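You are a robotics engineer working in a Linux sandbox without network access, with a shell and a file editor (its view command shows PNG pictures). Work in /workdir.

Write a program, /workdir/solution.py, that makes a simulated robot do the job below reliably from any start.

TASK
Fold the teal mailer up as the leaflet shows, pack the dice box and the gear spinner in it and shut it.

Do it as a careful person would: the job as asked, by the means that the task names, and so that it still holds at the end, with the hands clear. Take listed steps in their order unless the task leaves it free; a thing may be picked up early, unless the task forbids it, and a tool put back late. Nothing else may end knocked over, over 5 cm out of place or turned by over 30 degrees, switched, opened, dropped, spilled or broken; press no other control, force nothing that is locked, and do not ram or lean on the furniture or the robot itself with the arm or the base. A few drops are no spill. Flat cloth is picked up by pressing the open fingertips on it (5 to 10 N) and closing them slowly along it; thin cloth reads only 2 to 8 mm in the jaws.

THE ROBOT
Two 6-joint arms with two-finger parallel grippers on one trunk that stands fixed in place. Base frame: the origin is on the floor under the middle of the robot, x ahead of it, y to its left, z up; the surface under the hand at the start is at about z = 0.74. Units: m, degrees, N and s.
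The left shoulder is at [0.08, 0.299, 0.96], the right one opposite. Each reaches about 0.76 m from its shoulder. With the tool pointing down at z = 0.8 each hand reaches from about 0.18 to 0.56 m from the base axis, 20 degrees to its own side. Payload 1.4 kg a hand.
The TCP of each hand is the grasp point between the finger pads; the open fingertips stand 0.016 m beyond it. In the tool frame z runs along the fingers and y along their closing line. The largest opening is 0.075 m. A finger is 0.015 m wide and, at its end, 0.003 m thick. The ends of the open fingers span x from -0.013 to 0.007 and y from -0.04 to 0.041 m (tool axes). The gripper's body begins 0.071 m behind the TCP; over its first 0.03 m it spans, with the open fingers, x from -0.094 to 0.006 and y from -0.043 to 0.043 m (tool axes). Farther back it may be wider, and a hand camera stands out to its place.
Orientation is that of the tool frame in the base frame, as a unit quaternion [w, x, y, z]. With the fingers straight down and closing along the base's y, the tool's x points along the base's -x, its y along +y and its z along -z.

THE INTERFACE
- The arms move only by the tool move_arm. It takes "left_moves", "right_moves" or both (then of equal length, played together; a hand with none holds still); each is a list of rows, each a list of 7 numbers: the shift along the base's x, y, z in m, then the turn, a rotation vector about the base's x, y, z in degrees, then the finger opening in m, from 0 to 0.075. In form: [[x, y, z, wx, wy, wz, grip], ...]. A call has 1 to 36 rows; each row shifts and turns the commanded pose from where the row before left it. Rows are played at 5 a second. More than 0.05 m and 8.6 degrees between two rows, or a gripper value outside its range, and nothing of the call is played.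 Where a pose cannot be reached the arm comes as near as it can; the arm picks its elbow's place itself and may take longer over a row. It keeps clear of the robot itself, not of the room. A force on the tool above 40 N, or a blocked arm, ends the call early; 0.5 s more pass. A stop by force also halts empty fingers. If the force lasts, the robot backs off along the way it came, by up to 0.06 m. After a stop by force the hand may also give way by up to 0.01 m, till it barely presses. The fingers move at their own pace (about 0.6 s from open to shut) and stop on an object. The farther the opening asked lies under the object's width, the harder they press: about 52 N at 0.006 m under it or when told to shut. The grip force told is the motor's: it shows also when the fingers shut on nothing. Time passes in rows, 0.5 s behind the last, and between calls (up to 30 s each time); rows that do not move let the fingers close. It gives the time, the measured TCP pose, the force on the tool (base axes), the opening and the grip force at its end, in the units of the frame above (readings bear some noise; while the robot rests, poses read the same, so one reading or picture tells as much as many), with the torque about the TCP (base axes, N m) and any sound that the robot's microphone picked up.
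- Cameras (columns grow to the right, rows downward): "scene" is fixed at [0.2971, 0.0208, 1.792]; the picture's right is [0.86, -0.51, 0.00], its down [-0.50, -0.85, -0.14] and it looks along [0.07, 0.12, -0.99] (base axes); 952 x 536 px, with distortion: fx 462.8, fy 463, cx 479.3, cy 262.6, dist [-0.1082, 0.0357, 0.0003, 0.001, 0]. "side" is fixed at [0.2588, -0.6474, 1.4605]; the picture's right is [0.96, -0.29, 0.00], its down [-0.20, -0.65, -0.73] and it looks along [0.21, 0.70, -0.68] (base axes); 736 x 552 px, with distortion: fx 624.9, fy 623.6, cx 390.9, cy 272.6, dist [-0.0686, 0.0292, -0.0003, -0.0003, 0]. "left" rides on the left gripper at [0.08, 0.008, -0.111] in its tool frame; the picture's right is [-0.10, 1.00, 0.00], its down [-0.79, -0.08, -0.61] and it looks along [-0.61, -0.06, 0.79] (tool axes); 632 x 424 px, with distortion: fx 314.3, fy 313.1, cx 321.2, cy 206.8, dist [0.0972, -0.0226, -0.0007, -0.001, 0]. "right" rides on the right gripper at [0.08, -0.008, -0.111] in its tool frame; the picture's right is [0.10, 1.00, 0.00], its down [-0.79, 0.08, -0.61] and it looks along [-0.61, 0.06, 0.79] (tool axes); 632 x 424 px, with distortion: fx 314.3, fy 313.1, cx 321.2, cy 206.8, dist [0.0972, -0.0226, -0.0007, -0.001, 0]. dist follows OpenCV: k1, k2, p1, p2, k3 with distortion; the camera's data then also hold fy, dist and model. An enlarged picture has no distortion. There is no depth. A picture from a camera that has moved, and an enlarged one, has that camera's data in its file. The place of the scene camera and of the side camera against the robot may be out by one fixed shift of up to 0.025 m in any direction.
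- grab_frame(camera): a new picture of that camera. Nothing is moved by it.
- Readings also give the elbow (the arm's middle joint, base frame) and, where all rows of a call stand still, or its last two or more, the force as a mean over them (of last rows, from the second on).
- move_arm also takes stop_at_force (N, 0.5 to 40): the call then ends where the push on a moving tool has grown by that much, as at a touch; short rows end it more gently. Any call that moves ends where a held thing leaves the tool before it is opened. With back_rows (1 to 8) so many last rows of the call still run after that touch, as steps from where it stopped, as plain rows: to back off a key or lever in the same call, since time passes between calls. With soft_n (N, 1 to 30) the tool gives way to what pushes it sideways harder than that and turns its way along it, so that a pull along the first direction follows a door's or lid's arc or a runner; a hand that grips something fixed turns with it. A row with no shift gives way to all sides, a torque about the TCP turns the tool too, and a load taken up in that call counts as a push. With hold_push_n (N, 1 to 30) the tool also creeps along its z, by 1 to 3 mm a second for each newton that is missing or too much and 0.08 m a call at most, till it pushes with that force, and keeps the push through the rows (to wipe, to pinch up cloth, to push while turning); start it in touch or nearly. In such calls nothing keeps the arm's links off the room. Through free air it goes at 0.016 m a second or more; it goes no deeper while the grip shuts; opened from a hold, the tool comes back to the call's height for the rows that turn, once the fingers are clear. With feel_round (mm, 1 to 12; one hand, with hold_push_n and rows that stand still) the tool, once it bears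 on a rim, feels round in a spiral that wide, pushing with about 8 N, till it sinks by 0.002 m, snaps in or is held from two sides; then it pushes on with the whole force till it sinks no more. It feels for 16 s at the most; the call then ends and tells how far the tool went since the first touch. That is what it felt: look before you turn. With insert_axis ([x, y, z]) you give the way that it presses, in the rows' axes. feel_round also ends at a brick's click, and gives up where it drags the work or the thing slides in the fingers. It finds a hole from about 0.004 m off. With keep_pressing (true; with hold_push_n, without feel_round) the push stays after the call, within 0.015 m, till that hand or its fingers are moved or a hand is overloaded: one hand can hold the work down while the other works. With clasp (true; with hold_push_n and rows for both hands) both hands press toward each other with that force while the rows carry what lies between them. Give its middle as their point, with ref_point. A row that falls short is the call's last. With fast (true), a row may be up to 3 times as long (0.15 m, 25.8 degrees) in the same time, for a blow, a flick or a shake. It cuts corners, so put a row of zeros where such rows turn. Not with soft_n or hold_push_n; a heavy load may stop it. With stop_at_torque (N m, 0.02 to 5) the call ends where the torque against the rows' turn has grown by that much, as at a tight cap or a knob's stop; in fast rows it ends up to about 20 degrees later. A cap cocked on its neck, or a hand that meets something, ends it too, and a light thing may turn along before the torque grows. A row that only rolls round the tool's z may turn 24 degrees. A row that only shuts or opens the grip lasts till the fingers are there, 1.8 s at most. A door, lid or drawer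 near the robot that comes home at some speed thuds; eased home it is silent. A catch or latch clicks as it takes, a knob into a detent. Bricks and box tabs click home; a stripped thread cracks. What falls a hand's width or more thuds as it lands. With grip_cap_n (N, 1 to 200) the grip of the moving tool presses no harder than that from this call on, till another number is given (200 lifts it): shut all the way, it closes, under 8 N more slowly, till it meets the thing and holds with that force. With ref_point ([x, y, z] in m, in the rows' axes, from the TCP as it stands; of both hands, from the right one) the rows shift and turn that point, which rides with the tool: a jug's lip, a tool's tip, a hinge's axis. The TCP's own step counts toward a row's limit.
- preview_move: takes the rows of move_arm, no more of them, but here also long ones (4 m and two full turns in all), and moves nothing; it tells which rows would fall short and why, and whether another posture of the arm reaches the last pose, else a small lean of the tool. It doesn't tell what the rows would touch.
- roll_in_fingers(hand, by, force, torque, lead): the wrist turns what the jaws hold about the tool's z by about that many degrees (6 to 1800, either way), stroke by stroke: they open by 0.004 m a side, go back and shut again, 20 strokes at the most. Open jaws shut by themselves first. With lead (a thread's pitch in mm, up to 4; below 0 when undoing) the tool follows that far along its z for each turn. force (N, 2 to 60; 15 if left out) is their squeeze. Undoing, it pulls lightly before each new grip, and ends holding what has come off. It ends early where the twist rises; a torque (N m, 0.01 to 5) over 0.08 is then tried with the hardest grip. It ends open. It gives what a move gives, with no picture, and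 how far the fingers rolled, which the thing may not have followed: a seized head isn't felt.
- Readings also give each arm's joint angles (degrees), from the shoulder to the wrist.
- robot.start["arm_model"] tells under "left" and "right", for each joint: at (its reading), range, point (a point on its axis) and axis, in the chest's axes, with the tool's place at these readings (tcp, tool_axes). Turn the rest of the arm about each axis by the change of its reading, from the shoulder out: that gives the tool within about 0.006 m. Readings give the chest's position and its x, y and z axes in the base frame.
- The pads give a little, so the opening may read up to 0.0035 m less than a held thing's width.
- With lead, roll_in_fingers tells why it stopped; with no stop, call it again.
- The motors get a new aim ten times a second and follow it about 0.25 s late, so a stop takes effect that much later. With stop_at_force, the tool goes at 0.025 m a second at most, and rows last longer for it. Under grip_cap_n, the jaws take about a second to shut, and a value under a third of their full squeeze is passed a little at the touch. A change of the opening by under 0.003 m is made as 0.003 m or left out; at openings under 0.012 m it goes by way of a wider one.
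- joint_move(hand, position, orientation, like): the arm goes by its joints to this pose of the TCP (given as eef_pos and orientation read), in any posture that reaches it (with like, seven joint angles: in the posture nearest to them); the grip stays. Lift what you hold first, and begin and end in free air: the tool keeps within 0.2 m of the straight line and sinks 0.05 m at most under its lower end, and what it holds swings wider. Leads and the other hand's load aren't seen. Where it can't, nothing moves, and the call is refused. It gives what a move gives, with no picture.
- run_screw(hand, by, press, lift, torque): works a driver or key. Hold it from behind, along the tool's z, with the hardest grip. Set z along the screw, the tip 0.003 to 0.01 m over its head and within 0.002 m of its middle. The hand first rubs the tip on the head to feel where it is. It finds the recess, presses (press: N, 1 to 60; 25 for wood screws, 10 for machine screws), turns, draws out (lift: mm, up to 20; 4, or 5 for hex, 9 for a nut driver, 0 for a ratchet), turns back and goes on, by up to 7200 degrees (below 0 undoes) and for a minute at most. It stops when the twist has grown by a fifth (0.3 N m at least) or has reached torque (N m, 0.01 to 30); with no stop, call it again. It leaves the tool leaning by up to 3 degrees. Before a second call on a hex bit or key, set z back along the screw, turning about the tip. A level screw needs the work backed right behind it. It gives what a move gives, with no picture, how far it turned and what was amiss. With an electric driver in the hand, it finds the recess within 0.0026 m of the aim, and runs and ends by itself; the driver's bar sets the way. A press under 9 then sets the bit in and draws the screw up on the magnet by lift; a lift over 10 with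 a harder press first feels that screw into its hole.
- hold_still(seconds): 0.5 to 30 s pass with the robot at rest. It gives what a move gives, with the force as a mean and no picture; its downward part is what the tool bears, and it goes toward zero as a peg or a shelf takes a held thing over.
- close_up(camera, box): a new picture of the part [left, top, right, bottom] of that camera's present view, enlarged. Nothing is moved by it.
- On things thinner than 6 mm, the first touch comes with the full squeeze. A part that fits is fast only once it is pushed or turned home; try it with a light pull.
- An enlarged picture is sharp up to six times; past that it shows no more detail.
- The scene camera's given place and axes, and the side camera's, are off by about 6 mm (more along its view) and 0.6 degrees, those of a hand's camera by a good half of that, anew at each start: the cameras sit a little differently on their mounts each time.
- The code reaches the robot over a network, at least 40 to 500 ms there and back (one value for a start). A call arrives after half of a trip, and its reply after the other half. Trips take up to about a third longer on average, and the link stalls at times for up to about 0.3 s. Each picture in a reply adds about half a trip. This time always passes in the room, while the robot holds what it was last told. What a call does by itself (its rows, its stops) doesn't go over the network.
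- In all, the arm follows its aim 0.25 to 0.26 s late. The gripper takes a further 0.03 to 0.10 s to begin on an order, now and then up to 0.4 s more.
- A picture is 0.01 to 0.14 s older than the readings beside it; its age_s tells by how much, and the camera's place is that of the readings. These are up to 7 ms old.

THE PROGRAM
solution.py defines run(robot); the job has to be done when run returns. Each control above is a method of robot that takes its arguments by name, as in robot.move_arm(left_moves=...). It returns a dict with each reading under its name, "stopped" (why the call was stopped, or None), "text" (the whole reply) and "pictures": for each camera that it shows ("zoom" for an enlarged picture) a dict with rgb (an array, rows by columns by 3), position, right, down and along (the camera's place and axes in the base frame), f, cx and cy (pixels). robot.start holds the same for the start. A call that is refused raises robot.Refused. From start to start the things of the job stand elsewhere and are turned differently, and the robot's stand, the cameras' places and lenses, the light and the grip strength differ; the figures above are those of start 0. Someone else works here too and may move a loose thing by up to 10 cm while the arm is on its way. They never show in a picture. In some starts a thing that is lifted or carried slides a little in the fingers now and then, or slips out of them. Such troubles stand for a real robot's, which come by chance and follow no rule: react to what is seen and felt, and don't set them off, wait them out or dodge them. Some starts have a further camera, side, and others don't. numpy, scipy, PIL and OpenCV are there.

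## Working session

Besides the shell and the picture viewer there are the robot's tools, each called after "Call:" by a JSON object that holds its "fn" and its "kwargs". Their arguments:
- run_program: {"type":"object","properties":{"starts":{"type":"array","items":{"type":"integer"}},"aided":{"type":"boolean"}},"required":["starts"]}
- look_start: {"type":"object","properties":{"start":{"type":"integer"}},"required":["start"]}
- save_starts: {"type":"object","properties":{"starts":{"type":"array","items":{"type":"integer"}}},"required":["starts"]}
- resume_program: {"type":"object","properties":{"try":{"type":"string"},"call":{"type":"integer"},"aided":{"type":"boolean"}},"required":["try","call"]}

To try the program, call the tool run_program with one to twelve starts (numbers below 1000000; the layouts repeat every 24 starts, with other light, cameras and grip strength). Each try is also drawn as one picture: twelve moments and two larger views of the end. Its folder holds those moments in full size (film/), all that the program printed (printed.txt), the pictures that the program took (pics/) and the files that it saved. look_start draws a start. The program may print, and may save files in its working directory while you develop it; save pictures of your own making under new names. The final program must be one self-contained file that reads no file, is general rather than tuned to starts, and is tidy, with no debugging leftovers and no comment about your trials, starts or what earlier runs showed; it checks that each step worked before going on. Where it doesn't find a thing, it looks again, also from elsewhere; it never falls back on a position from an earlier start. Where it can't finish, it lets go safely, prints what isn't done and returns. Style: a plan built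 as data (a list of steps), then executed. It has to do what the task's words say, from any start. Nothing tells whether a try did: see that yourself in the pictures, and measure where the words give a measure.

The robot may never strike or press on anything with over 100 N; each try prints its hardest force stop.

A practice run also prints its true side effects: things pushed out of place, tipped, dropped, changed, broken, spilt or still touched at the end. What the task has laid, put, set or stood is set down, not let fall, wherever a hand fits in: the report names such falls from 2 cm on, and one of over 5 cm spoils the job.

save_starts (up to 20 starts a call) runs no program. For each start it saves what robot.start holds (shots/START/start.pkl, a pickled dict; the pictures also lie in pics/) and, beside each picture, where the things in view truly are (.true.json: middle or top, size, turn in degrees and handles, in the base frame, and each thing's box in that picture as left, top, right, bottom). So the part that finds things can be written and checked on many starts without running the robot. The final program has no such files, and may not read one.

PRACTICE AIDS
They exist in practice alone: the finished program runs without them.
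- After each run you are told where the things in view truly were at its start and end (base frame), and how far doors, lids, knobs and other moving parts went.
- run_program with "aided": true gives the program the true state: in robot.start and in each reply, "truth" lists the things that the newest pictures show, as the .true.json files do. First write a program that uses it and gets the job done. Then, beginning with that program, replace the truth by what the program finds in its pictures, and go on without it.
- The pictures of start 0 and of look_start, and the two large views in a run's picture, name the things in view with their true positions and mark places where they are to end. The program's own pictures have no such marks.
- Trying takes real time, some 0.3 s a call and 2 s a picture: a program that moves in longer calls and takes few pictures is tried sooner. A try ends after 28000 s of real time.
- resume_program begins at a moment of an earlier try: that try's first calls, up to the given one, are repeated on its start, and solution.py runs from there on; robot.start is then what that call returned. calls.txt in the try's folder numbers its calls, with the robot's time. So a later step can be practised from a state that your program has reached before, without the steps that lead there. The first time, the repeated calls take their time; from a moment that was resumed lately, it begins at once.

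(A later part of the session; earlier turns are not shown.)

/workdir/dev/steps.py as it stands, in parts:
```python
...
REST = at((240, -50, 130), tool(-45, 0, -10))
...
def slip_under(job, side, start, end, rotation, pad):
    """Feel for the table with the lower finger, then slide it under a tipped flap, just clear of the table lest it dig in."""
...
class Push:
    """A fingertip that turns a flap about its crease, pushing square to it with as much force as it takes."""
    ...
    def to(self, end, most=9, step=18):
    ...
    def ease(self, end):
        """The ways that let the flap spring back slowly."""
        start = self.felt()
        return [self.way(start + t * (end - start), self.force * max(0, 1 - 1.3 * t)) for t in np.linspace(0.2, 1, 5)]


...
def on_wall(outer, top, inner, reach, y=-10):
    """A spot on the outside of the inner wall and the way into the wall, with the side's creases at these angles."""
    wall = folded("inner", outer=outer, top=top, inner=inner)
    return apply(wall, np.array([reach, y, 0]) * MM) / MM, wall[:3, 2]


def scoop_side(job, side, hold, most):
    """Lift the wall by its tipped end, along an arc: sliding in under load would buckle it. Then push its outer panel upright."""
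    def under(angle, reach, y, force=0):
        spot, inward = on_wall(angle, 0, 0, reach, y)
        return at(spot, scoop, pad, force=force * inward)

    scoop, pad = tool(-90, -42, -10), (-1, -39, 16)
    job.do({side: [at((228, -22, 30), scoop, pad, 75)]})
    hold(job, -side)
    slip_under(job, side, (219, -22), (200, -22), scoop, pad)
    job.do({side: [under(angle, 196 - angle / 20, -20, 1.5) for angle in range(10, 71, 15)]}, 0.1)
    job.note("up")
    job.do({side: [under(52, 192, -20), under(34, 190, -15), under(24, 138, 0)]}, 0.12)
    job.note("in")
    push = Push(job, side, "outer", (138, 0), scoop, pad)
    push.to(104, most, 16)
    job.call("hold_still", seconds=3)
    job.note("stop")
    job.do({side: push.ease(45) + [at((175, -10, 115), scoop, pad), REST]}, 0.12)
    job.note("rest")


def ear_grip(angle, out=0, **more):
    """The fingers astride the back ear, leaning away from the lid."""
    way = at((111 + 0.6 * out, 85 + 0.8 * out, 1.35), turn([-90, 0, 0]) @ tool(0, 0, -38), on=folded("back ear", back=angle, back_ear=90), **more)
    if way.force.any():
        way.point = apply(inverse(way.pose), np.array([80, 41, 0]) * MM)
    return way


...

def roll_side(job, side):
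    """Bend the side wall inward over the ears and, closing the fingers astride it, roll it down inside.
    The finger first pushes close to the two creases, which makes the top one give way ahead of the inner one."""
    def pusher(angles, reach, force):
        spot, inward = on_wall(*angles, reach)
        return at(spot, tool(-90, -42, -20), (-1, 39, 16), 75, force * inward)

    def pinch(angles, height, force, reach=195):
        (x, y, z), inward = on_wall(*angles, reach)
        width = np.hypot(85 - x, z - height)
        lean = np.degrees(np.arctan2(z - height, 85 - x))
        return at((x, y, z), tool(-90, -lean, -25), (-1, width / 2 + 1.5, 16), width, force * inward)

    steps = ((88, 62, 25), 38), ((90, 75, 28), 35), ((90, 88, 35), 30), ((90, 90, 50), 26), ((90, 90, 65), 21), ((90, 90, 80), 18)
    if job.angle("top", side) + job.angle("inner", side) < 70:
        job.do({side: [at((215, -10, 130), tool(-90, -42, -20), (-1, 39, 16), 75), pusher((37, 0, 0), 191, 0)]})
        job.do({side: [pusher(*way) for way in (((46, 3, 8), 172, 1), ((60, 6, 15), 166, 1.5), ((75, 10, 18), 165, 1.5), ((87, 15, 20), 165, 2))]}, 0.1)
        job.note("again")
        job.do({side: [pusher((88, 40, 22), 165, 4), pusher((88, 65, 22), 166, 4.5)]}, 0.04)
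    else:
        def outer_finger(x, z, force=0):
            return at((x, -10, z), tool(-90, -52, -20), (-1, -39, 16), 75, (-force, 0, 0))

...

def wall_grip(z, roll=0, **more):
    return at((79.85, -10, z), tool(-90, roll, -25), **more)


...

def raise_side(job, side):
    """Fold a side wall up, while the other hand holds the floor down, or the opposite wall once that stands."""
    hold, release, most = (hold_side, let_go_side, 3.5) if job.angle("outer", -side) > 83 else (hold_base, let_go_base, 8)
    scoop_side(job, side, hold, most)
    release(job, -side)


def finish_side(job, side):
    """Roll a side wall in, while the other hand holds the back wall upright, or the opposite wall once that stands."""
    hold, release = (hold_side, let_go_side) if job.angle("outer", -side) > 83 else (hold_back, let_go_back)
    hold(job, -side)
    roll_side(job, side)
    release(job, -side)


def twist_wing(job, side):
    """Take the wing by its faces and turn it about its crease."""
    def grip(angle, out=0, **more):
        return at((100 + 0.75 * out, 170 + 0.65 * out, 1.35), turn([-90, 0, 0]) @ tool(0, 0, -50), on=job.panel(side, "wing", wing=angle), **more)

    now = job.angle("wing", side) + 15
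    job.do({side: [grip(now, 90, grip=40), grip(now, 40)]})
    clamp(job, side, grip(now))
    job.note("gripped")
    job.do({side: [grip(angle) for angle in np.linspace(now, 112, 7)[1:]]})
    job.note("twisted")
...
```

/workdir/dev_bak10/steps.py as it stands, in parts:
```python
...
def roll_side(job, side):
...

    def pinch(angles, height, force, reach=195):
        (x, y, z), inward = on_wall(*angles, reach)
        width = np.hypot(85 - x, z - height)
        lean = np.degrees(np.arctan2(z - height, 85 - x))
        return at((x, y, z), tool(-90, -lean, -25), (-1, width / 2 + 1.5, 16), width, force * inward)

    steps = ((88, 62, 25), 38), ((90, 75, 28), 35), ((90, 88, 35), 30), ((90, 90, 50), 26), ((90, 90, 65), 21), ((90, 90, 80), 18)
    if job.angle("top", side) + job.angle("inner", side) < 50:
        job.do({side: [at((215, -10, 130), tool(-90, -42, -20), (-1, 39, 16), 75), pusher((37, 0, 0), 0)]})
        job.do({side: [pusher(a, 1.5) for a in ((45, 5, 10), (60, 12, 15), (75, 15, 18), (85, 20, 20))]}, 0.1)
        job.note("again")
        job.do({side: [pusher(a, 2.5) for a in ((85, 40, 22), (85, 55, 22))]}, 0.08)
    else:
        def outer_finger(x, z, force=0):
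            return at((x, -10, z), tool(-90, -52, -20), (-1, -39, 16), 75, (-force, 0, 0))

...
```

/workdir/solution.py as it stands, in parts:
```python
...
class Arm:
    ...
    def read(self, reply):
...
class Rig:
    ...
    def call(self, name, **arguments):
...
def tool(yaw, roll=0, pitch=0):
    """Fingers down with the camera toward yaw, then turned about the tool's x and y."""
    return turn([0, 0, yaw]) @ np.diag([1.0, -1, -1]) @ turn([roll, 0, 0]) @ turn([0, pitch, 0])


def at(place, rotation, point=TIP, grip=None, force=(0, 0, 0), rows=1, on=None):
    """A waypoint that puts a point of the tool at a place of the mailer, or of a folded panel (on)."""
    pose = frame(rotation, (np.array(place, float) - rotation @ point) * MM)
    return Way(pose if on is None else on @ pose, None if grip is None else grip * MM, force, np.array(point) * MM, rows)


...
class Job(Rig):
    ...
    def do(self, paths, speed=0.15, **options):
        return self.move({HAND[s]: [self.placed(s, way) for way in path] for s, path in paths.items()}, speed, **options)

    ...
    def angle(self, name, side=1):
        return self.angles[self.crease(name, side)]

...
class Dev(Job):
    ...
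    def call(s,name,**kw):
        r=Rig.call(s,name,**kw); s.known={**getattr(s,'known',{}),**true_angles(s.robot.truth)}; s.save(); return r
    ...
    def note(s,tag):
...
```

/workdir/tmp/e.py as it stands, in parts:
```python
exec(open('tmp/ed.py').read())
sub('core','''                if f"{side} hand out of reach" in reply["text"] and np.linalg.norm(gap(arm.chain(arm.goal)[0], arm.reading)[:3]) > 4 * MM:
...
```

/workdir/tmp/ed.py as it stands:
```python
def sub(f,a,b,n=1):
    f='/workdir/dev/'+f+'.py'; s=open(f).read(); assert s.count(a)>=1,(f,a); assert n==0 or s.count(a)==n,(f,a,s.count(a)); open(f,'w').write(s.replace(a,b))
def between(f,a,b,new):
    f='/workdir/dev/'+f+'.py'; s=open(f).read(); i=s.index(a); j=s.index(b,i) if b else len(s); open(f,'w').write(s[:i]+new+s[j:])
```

```bash
cd /workdir && cat > tmp/e1.py <<'E'
exec(open('tmp/ed.py').read())
import re
old=open('dev_bak10/steps.py').read()
between('steps','def roll_side(','def wall_grip(',old[old.index('def roll_side('):old.index('def wall_grip(')].replace('side) < 50:','side) < 70:'))
between('steps','def scoop_side(','def ear_grip(','')
between('steps','def raise_side(','def finish_side(','''def raise_side(job, side):
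    """Lift a side wall by its tipped end, along an arc, since sliding in under load would buckle it; then push its
    outer panel upright. The other hand holds the floor down, or the opposite wall once that stands."""
    def under(angle, reach, y, force=0):
        spot, inward = on_wall(angle, 0, 0, reach, y)
        return at(spot, scoop, pad, force=force * inward)

    hold, release, most = (hold_side, let_go_side, 3.5) if job.angle("outer", -side) > 83 else (hold_base, let_go_base, 8)
    scoop, pad = tool(-90, -42, -10), (-1, -39, 16)
    job.do({side: [at((228, -22, 30), scoop, pad, 75)]})
    hold(job, -side)
    slip_under(job, side, (219, -22), (200, -22), scoop, pad)
    job.do({side: [under(angle, 196 - angle / 20, -20, 1.5) for angle in range(10, 71, 15)]}, 0.1)
    job.note("up")
    job.do({side: [under(52, 192, -20), under(34, 190, -15), under(24, 138, 0)]}, 0.12)
    job.note("in")
    push = Push(job, side, "outer", (138, 0), scoop, pad)
    push.to(104, most, 16)
    job.call("hold_still", seconds=3)
    job.note("stop")
    job.do({side: push.ease(45) + [at((175, -10, 115), scoop, pad), REST]}, 0.12)
    release(job, -side)


''')
E
python3 tmp/e1.py; rm -rf dev_bak11; cp -r dev dev_bak11; python3 mkfinal.py; awk 'length>130' solution.py; python3 -m pyflakes solution.py 2>/dev/null | head; cp solution.py final_v2.py; cat dev/items.py
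```

```text
# ---------------------------------------------------------------- learning the robot's errors

def fit_view(view, pose, reaches=(20, 14, 10, 6, 4, 3, 2, 2)):
    """Correct a view's pose by the flat blank at pose; gives how many rim points fit and how many there are."""
    flat = dict.fromkeys(CREASES, 0.0)
    view.pose = pose @ inverse(search_mailer(view, pose, flat, range(-12, 13, 4))[0]) @ view.pose
    return fit_shape([view], pose, flat, [1e-6] * 6, dict.fromkeys(CREASES, 1e-3), [[0.05] * 3 + [0.1] * 3], reaches)[3].sum(1)


def find_blank(job):
    """The flat blank's pose as the scene camera shows it."""
    flat = dict.fromkeys(CREASES, 0.0)
    for hands in ASIDE:
        job.travel(hands)
        pose = search_mailer(job.look("scene"), job.pose, flat, range(0, 360, 4))[0]
        view = job.look("scene", around(pose, 25, flat))
        pose, _, _, counts = fit_shape([view], pose, flat, POSE_SPREAD, dict.fromkeys(CREASES, 1e-3), [VIEW_SPREAD * 1e-3], (12, 8, 6, 4, 3))
        if counts[0].sum() > 60:
            return lying(*pose[:2, 3], yaw_of(pose)), view
    raise Trouble("the flat mailer is not to be seen")


def sight_blank(job, side, chance):
    """Look at the blank with one hand from many postures; gives the sightings for calibrate."""
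    arm, home, sights = job.arms[HAND[side]], job.arms[HAND[side]].pose, []
    for _ in range(20000):
        R = tool(180 + 35 * side + chance.uniform(-90, 90), chance.uniform(-35, 35), chance.uniform(-40, 15))
        T = frame(R, job.pose[:3, 3] + [chance.uniform(-0.15, 0.12), -side * chance.uniform(-0.08, 0.2), chance.uniform(0.1, 0.18)])
        eye, sight = apply(T, [0.08, 0, -0.111]), R @ [-0.5, 0, 0.86]
        aimed = np.linalg.norm(eye + sight * (TABLE - eye[2]) / sight[2] - apply(job.pose, [0, 0.05, 0])) < 0.1
        if aimed and T[0, 3] < 0.55 and job.reaches(arm.side, [blend(arm.pose, T, t) for t in (0.25, 0.5, 0.75, 1)]):
            job.travel({arm.side: T})
            view = job.look(arm.side)
            fitting, shown = fit_view(view, job.pose)
            if fitting > max(60, 0.7 * shown):
                sights.append((view, arm.q, arm.heading, arm.goal + arm.push - arm.q))
            if len(sights) == 11:
                break
    job.travel({arm.side: home})
    if len(sights) < 6:
        raise Trouble(f"the {arm.side} hand's camera does not make out the flat mailer")
    views, _, headings, lags = zip(*sights)
    arm.mount = fit_mount(views, arm.mount)
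    for j, (heading, lag) in enumerate(zip(np.transpose(headings), np.transpose(lags))):
        A = np.c_[np.ones(len(lag)), heading]
        middle, half = np.linalg.solve(A.T @ A + np.eye(2), A.T @ lag + [0, arm.lead[1, j]])
        arm.lead[:, j] = middle + np.array([-1, 1]) * max(half, 0.001)
    return [(arm.side, q, heading, inverse(job.pose) @ view.pose @ inverse(arm.mount)) for view, q, heading, _ in sights]


def survey(job, side):
    """Find the blank, and learn from pictures of it where the hands and the scene camera truly are."""
    job.pose, chance = find_blank(job)[0], np.random.default_rng(1)
    sightings = sight_blank(job, -1, chance) + sight_blank(job, 1, chance)
    again, view = find_blank(job)
    if np.abs(gap(again, job.pose) * [1, 1, 1, 0.2, 0.2, 0.2]).max() > 2 * MM:
        raise Trouble("the mailer has been moved")
    job.pose = calibrate(job.arms, sightings, job.pose)
    job.lead = 1 if job.pose[1, 1] < 0 else -1
    view.pose = job.pose @ inverse(again) @ view.pose
    fit_shape([view], job.pose, job.angles, [1e-6] * 6, dict.fromkeys(CREASES, 1e-3), [[0.02] * 3 + [0.01] * 3], (6, 4, 3, 2, 2))
    job.scene, job.surveyed = view.pose, True


# ---------------------------------------------------------------- the things to pack

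class Item:
    """A thing to pack: its outline and height in mm, and how strongly a pixel has its colour."""

    def __init__(self, name, outline, height, colour, least):
        self.name, self.height, self.colour, self.least = name, height, colour, least
        self.corners = np.array([(x, y, z) for x, y in outline for z in (0, height)]) * MM
        self.width = 2 * max(y for _, y in outline)
        self.round = len(outline) > 4

    def blobs(self, view, z):
        """The hulls, in pixels, of the patches of its colour that are about its size."""
        mask = ((self.colour(*np.moveaxis(view.smooth, 2, 0)) > self.least) & (view.free > 0)).astype("u1")
        scale = view.f[0] * MM / abs(view.pose[2, 3] - z)
        mask = cv2.morphologyEx(mask, cv2.MORPH_CLOSE, np.ones((int(4 * scale) * 2 + 3,) * 2, "u1"))
        hulls = [cv2.convexHull(c)[:, 0].astype(float) for c in cv2.findContours(mask, cv2.RETR_EXTERNAL, cv2.CHAIN_APPROX_SIMPLE)[0]]
        areas = [cv2.contourArea(view.on_level(h, z)[:, :2].astype("f4")) / MM ** 2 if len(h) > 2 else 0 for h in hulls]
        return [h for area, h in sorted(zip(areas, hulls), key=lambda pair: -pair[0]) if 700 < area < 9000]

    def fit(self, view, stack, z=TABLE):
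        """Its pose in a view, standing at height z, by the reach of its outline in all directions; None if it is not there."""
        ways = np.array([cos_sin(a) for a in range(0, 360, 10)])
        top = z + self.height * MM
        for hull in self.blobs(view, top):
            spots = view.on_level(hull, top)[:, :2]
            reach, farthest = (spots @ ways.T).max(0), (spots @ ways.T).argmax(0)
            whole = cv2.erode(view.free, np.ones((7, 7)))[hull[farthest, 1].astype(int), hull[farthest, 0].astype(int)] > 0
            whole &= first_hit(stack, view.pose[:3, 3], view.on_level(view.project(np.c_[spots[farthest] + 4 * MM * ways, np.full(len(ways), top)]), top + 0.012)) > 1

            def misses(p):
                corners = apply(frame(turn([0, 0, p[2]]), [p[0] * MM, p[1] * MM, z]), self.corners)
                miss = ((view.on_level(view.project(corners), top)[:, :2] @ ways.T).max(0) - reach) / MM
                return np.where(whole, miss, np.minimum(miss, 0))

            middle = (spots.min(0) + spots.max(0)) / 2 / MM
            best = min((least_squares(misses, [*middle, yaw], loss="cauchy", diff_step=1e-4) for yaw in ((45,) if self.round else (30, 90, 150))), key=lambda r: r.cost)
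            if (np.abs(best.fun[whole]) < 2.5).sum() >= 15:
                return frame(turn([0, 0, best.x[2]]), [*best.x[:2] * MM, z])
        return None


DICE = Item("dice box", [(-42, -23), (42, -23), (42, 23), (-42, 23)], 18, lambda r, g, b: np.minimum(b - g, 3 * (r - g)) / (b + g + 12), 0.06)
SPINNER = Item("gear spinner", [26 * np.array(cos_sin(a)) for a in range(0, 360, 15)], 16, lambda r, g, b: np.minimum(r - g, r - b) / (r + g + 12), 0.16)
ITEM = {1: DICE, -1: SPINNER}


def sight_item(job, item, camera, near):
    """Its pose in an enlarged picture of the place, which is kept as where it was last seen."""
    view = job.look(camera, near + 0.09 * np.array([(1, 0, 0), (-1, 0, 0), (0, 1, 0), (0, -1, 0)]))
    job.places[item.name] = item.fit(view, panel_stack(job.pose, job.angles), TABLE + CARD * is_inside(job, near))
    return job.places[item.name]


def is_inside(job, place):
    return bool((np.abs(apply(inverse(job.pose), place)[:2]) < [0.07, 0.05]).all())


def find_item(job, item):
    """Where it was last seen; failing that, look for it from above and with the hands' cameras, the hands at one place after another."""
    for hands in (None, *ASIDE):
        if job.places.get(item.name) is None and hands:
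            job.travel(hands)
        for camera in job.lenses:
            if job.places.get(item.name) is not None:
                return job.places[item.name]
            view = job.look(camera)
            for hull in item.blobs(view, TABLE)[:4]:
                middle = view.on_level(hull, TABLE).mean(0)
                if 0.15 < middle[0] < 0.8 and abs(middle[1]) < 0.7 and sight_item(job, item, camera, middle) is not None:
                    return job.places[item.name]
    raise Trouble(f"the {item.name} is not to be seen")


def holding(pose, yaw, pitch, back=0, up=0, **more):
    """The waypoint that has a thing at pose between the fingers, or lies so many mm back along the fingers and up from there."""
    R = tool(yaw, 0, pitch)
    place = pose[:3, 3] / MM + [0, 0, 4 + up] + 5 * np.array([*cos_sin(yaw), 0]) - back * R[:, 2]
    return at(place, R, CORNER, **more)


def pick(job, side, item, pitches):
    """Take hold of it; gives the hand's yaw and pitch."""
    arm, pose = job.arms[HAND[side]], find_item(job, item)
    for _ in range(6):
        home = np.degrees(np.arctan2(*(arm.points[0] - pose[:3, 3])[1::-1]))
        yaws = home + np.array([0, 30, -30, 60, -60]) if item.round else yaw_of(pose) + np.array([0, 180])
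        yaws = sorted(yaws, key=lambda yaw: -cos_sin(yaw - home)[0])
        grasps = ((yaw, pitch) for pitch in pitches for yaw in yaws if job.reaches(arm.side, [holding(pose, yaw, pitch, back).pose for back in (65, 0)]))
        yaw, pitch = next(grasps, (None, None))
        if yaw is None:
            toward = np.array([0.4, -0.3 * side, TABLE]) - pose[:3, 3]
            drag(job, {side: [apply(pose, [0, 0, item.height * MM]) + t * toward / np.linalg.norm(toward) for t in np.linspace(0, 0.09, 7)]})
            seen = job.places[item.name] = None
        else:
            job.move({arm.side: [holding(pose, yaw, pitch, 65, grip=75)]}, 0.25)
            seen = sight_item(job, item, arm.side, pose[:3, 3])
        if seen is None:
            job.travel(LOOKOUT)
            pose = find_item(job, item)
            continue
        moved, pose = np.linalg.norm(gap(seen, pose)[:2]), seen
        swivel = 0 if item.round else (yaw_of(seen) - yaw + 90) % 180 - 90
        job.note(f"{item.name} moved {moved / MM:.1f} {swivel:.1f} grasp {yaw:.0f} {pitch}")
        if moved < 0.015 and abs(swivel) < 12:
            job.move({arm.side: [holding(pose, yaw + swivel, pitch, 25), holding(pose, yaw + swivel, pitch)]}, 0.08)
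            job.move({arm.side: [stay(0, rows=2)]}, grip_cap_n=15)
            if abs(arm.width / MM - item.width + 1) < 4.5:
                job.places[item.name], job.held[side] = None, pitch
                bring(job, side, [holding(pose, yaw + swivel, pitch, up=16)], 0.08)
                return yaw + swivel, pitch
            job.move({arm.side: [stay(75, rows=3), holding(pose, yaw + swivel, pitch, 65)]})
    raise Trouble(f"the {item.name} cannot be taken hold of")


def bring(job, side, ways, speed):
    arm, item = job.arms[HAND[side]], ITEM[side]
    if not job.move({arm.side: ways}, speed) or arm.width / MM < item.width - 8:
        raise Trouble(f"the {item.name} has slipped from the fingers")
    if job.lag(arm.side)[2] < -8 * MM or np.linalg.norm(job.lag(arm.side)) > 15 * MM:
        raise Trouble(f"the {item.name} has met something")


def set_down(job, side, spot, yaw, opening):
    hand, pitch = HAND[side], job.held[side]
    job.move({hand: [holding(spot, yaw, pitch, up=2), holding(spot, yaw, pitch, force=(0, 0, -2), rows=3)]}, 0.05)
    job.note("down")
    job.move({hand: [stay(opening, rows=4), holding(spot, yaw, pitch, up=30)]}, 0.08)
    del job.held[side]


def set_aside(job, side, ways):
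    """Take what the hand holds along these ways and on to its place at the side."""
    spot, pitch = lying(0.42, -0.46 * side, 0), job.held[side]
    bring(job, side, [*ways, holding(spot, 180, pitch, up=16)], 0.15)
    set_down(job, side, spot, 180, 75)
    job.move({HAND[side]: [holding(spot, 180, pitch, 65)]})
    sight_item(job, ITEM[side], HAND[side], spot[:3, 3])


def park(job, side):
    """Set a thing down out of the way of the folding."""
    yaw, pitch = pick(job, side, ITEM[side], (-20, -5, -32, -42, 12))
    x, y, _ = job.arms[HAND[side]].pose[:3, 3]
    set_aside(job, side, [holding(lying(max(x, 0.37), y, 0), yaw, pitch, up=16)])


def pack(job, side):
    """Set a thing down in the mailer: the spinner is then pushed to its side, the dice box stands against the back wall, clear of the tuck's way."""
    _, pitch = pick(job, side, ITEM[side], (-30, -24))
    yaw = yaw_of(job.pose) - 90
    beside, above, spot = (job.pose @ frame(None, np.array([x * side, y, 2.7]) * MM) for x, y in ((200, -10), (22, 4), (22, 7)))
    far = bool(job.where(side)[0] > 200)
    bring(job, side, [holding(beside, yaw, pitch, up=16) if far else Way(frame(None, (0, 0, 0.065)) @ job.arms[HAND[side]].pose)], 0.15)
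    bring(job, side, [holding(beside, yaw, pitch, up=76)] * far + [holding(above, yaw, pitch, up=76)], 0.15)
    job.note("above")
    for height in (42, 5):
        bring(job, side, [holding(spot, yaw, pitch, up=height)], 0.06)
    set_down(job, side, spot, yaw, ITEM[side].width + 4)
    if ITEM[side] is SPINNER:
        lean = tool(-90, 0, -30)
        job.do({side: [at((-20, 4, 36), lean, grip=0), at((-20, 4, 10), lean), at((12, 4, 10), lean), at((3, 4, 40), lean), at((0, 0, 100), lean)]}, 0.06)
    else:
        job.move({HAND[side]: [holding(above, yaw, pitch, up=100)]})
    job.places.clear()
    job.note("packed")


def settle(job, side):
    """Slide a packed thing by its top to where the lid's wings and tuck pass it."""
    item, lean = ITEM[side], tool(-90, 0, -30)
    x, y, _ = apply(inverse(job.pose), find_item(job, item)[:3, 3]) / MM
    start, end = np.array([x * side, y, item.height + 2.7]), np.array([min(x * side, 24), max(y, 5), item.height + 2.7])
    press_side(job, -side)
    job.do({side: [at(start + [0, 0, 85], lean, CORNER, 0), at(start + [0, 0, 8], lean, CORNER)]})
    job.do({side: [at(start, lean, CORNER), stay(force=(0, 0, -3), point=CORNER, rows=2)]}, 0.05)
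    ahead = (end - start) / (np.linalg.norm(end - start) + 1e-6)
    for force in (1, 2.5, 4, 5.5, 7):
        job.do({side: [at(end, lean, CORNER, force=force * ahead - [0, 0, 3], rows=4)]}, 0.05)
        job.note("slid")
        if (end - job.where(side, CORNER)) @ ahead < 5:
            break
    job.do({side: [stay(point=CORNER, rows=2), at(end + [0, 0, 85], lean, CORNER), REST]})
    unpress_side(job, -side)
    job.places.clear()


def is_parked(job, side):
    x, y, _ = find_item(job, ITEM[side])[:3, 3]
    return x > 0.2 and abs(y) > 0.43


def is_packed(job, side):
    x, y, _ = apply(inverse(job.pose), find_item(job, ITEM[side])[:3, 3]) / MM
    job.note(f"item at {x:.0f} {y:.0f}")
    return abs(x) < 55 and abs(y) < 30


def is_settled(job, side):
    corners = apply(inverse(job.pose) @ find_item(job, ITEM[side]), ITEM[side].corners) / MM
    job.note(f"item reaches {np.abs(corners[:, 0]).max():.0f} {corners[:, 1].min():.0f}")
    return np.abs(corners[:, 0]).max() < 56 and corners[:, 1].min() > -44
```

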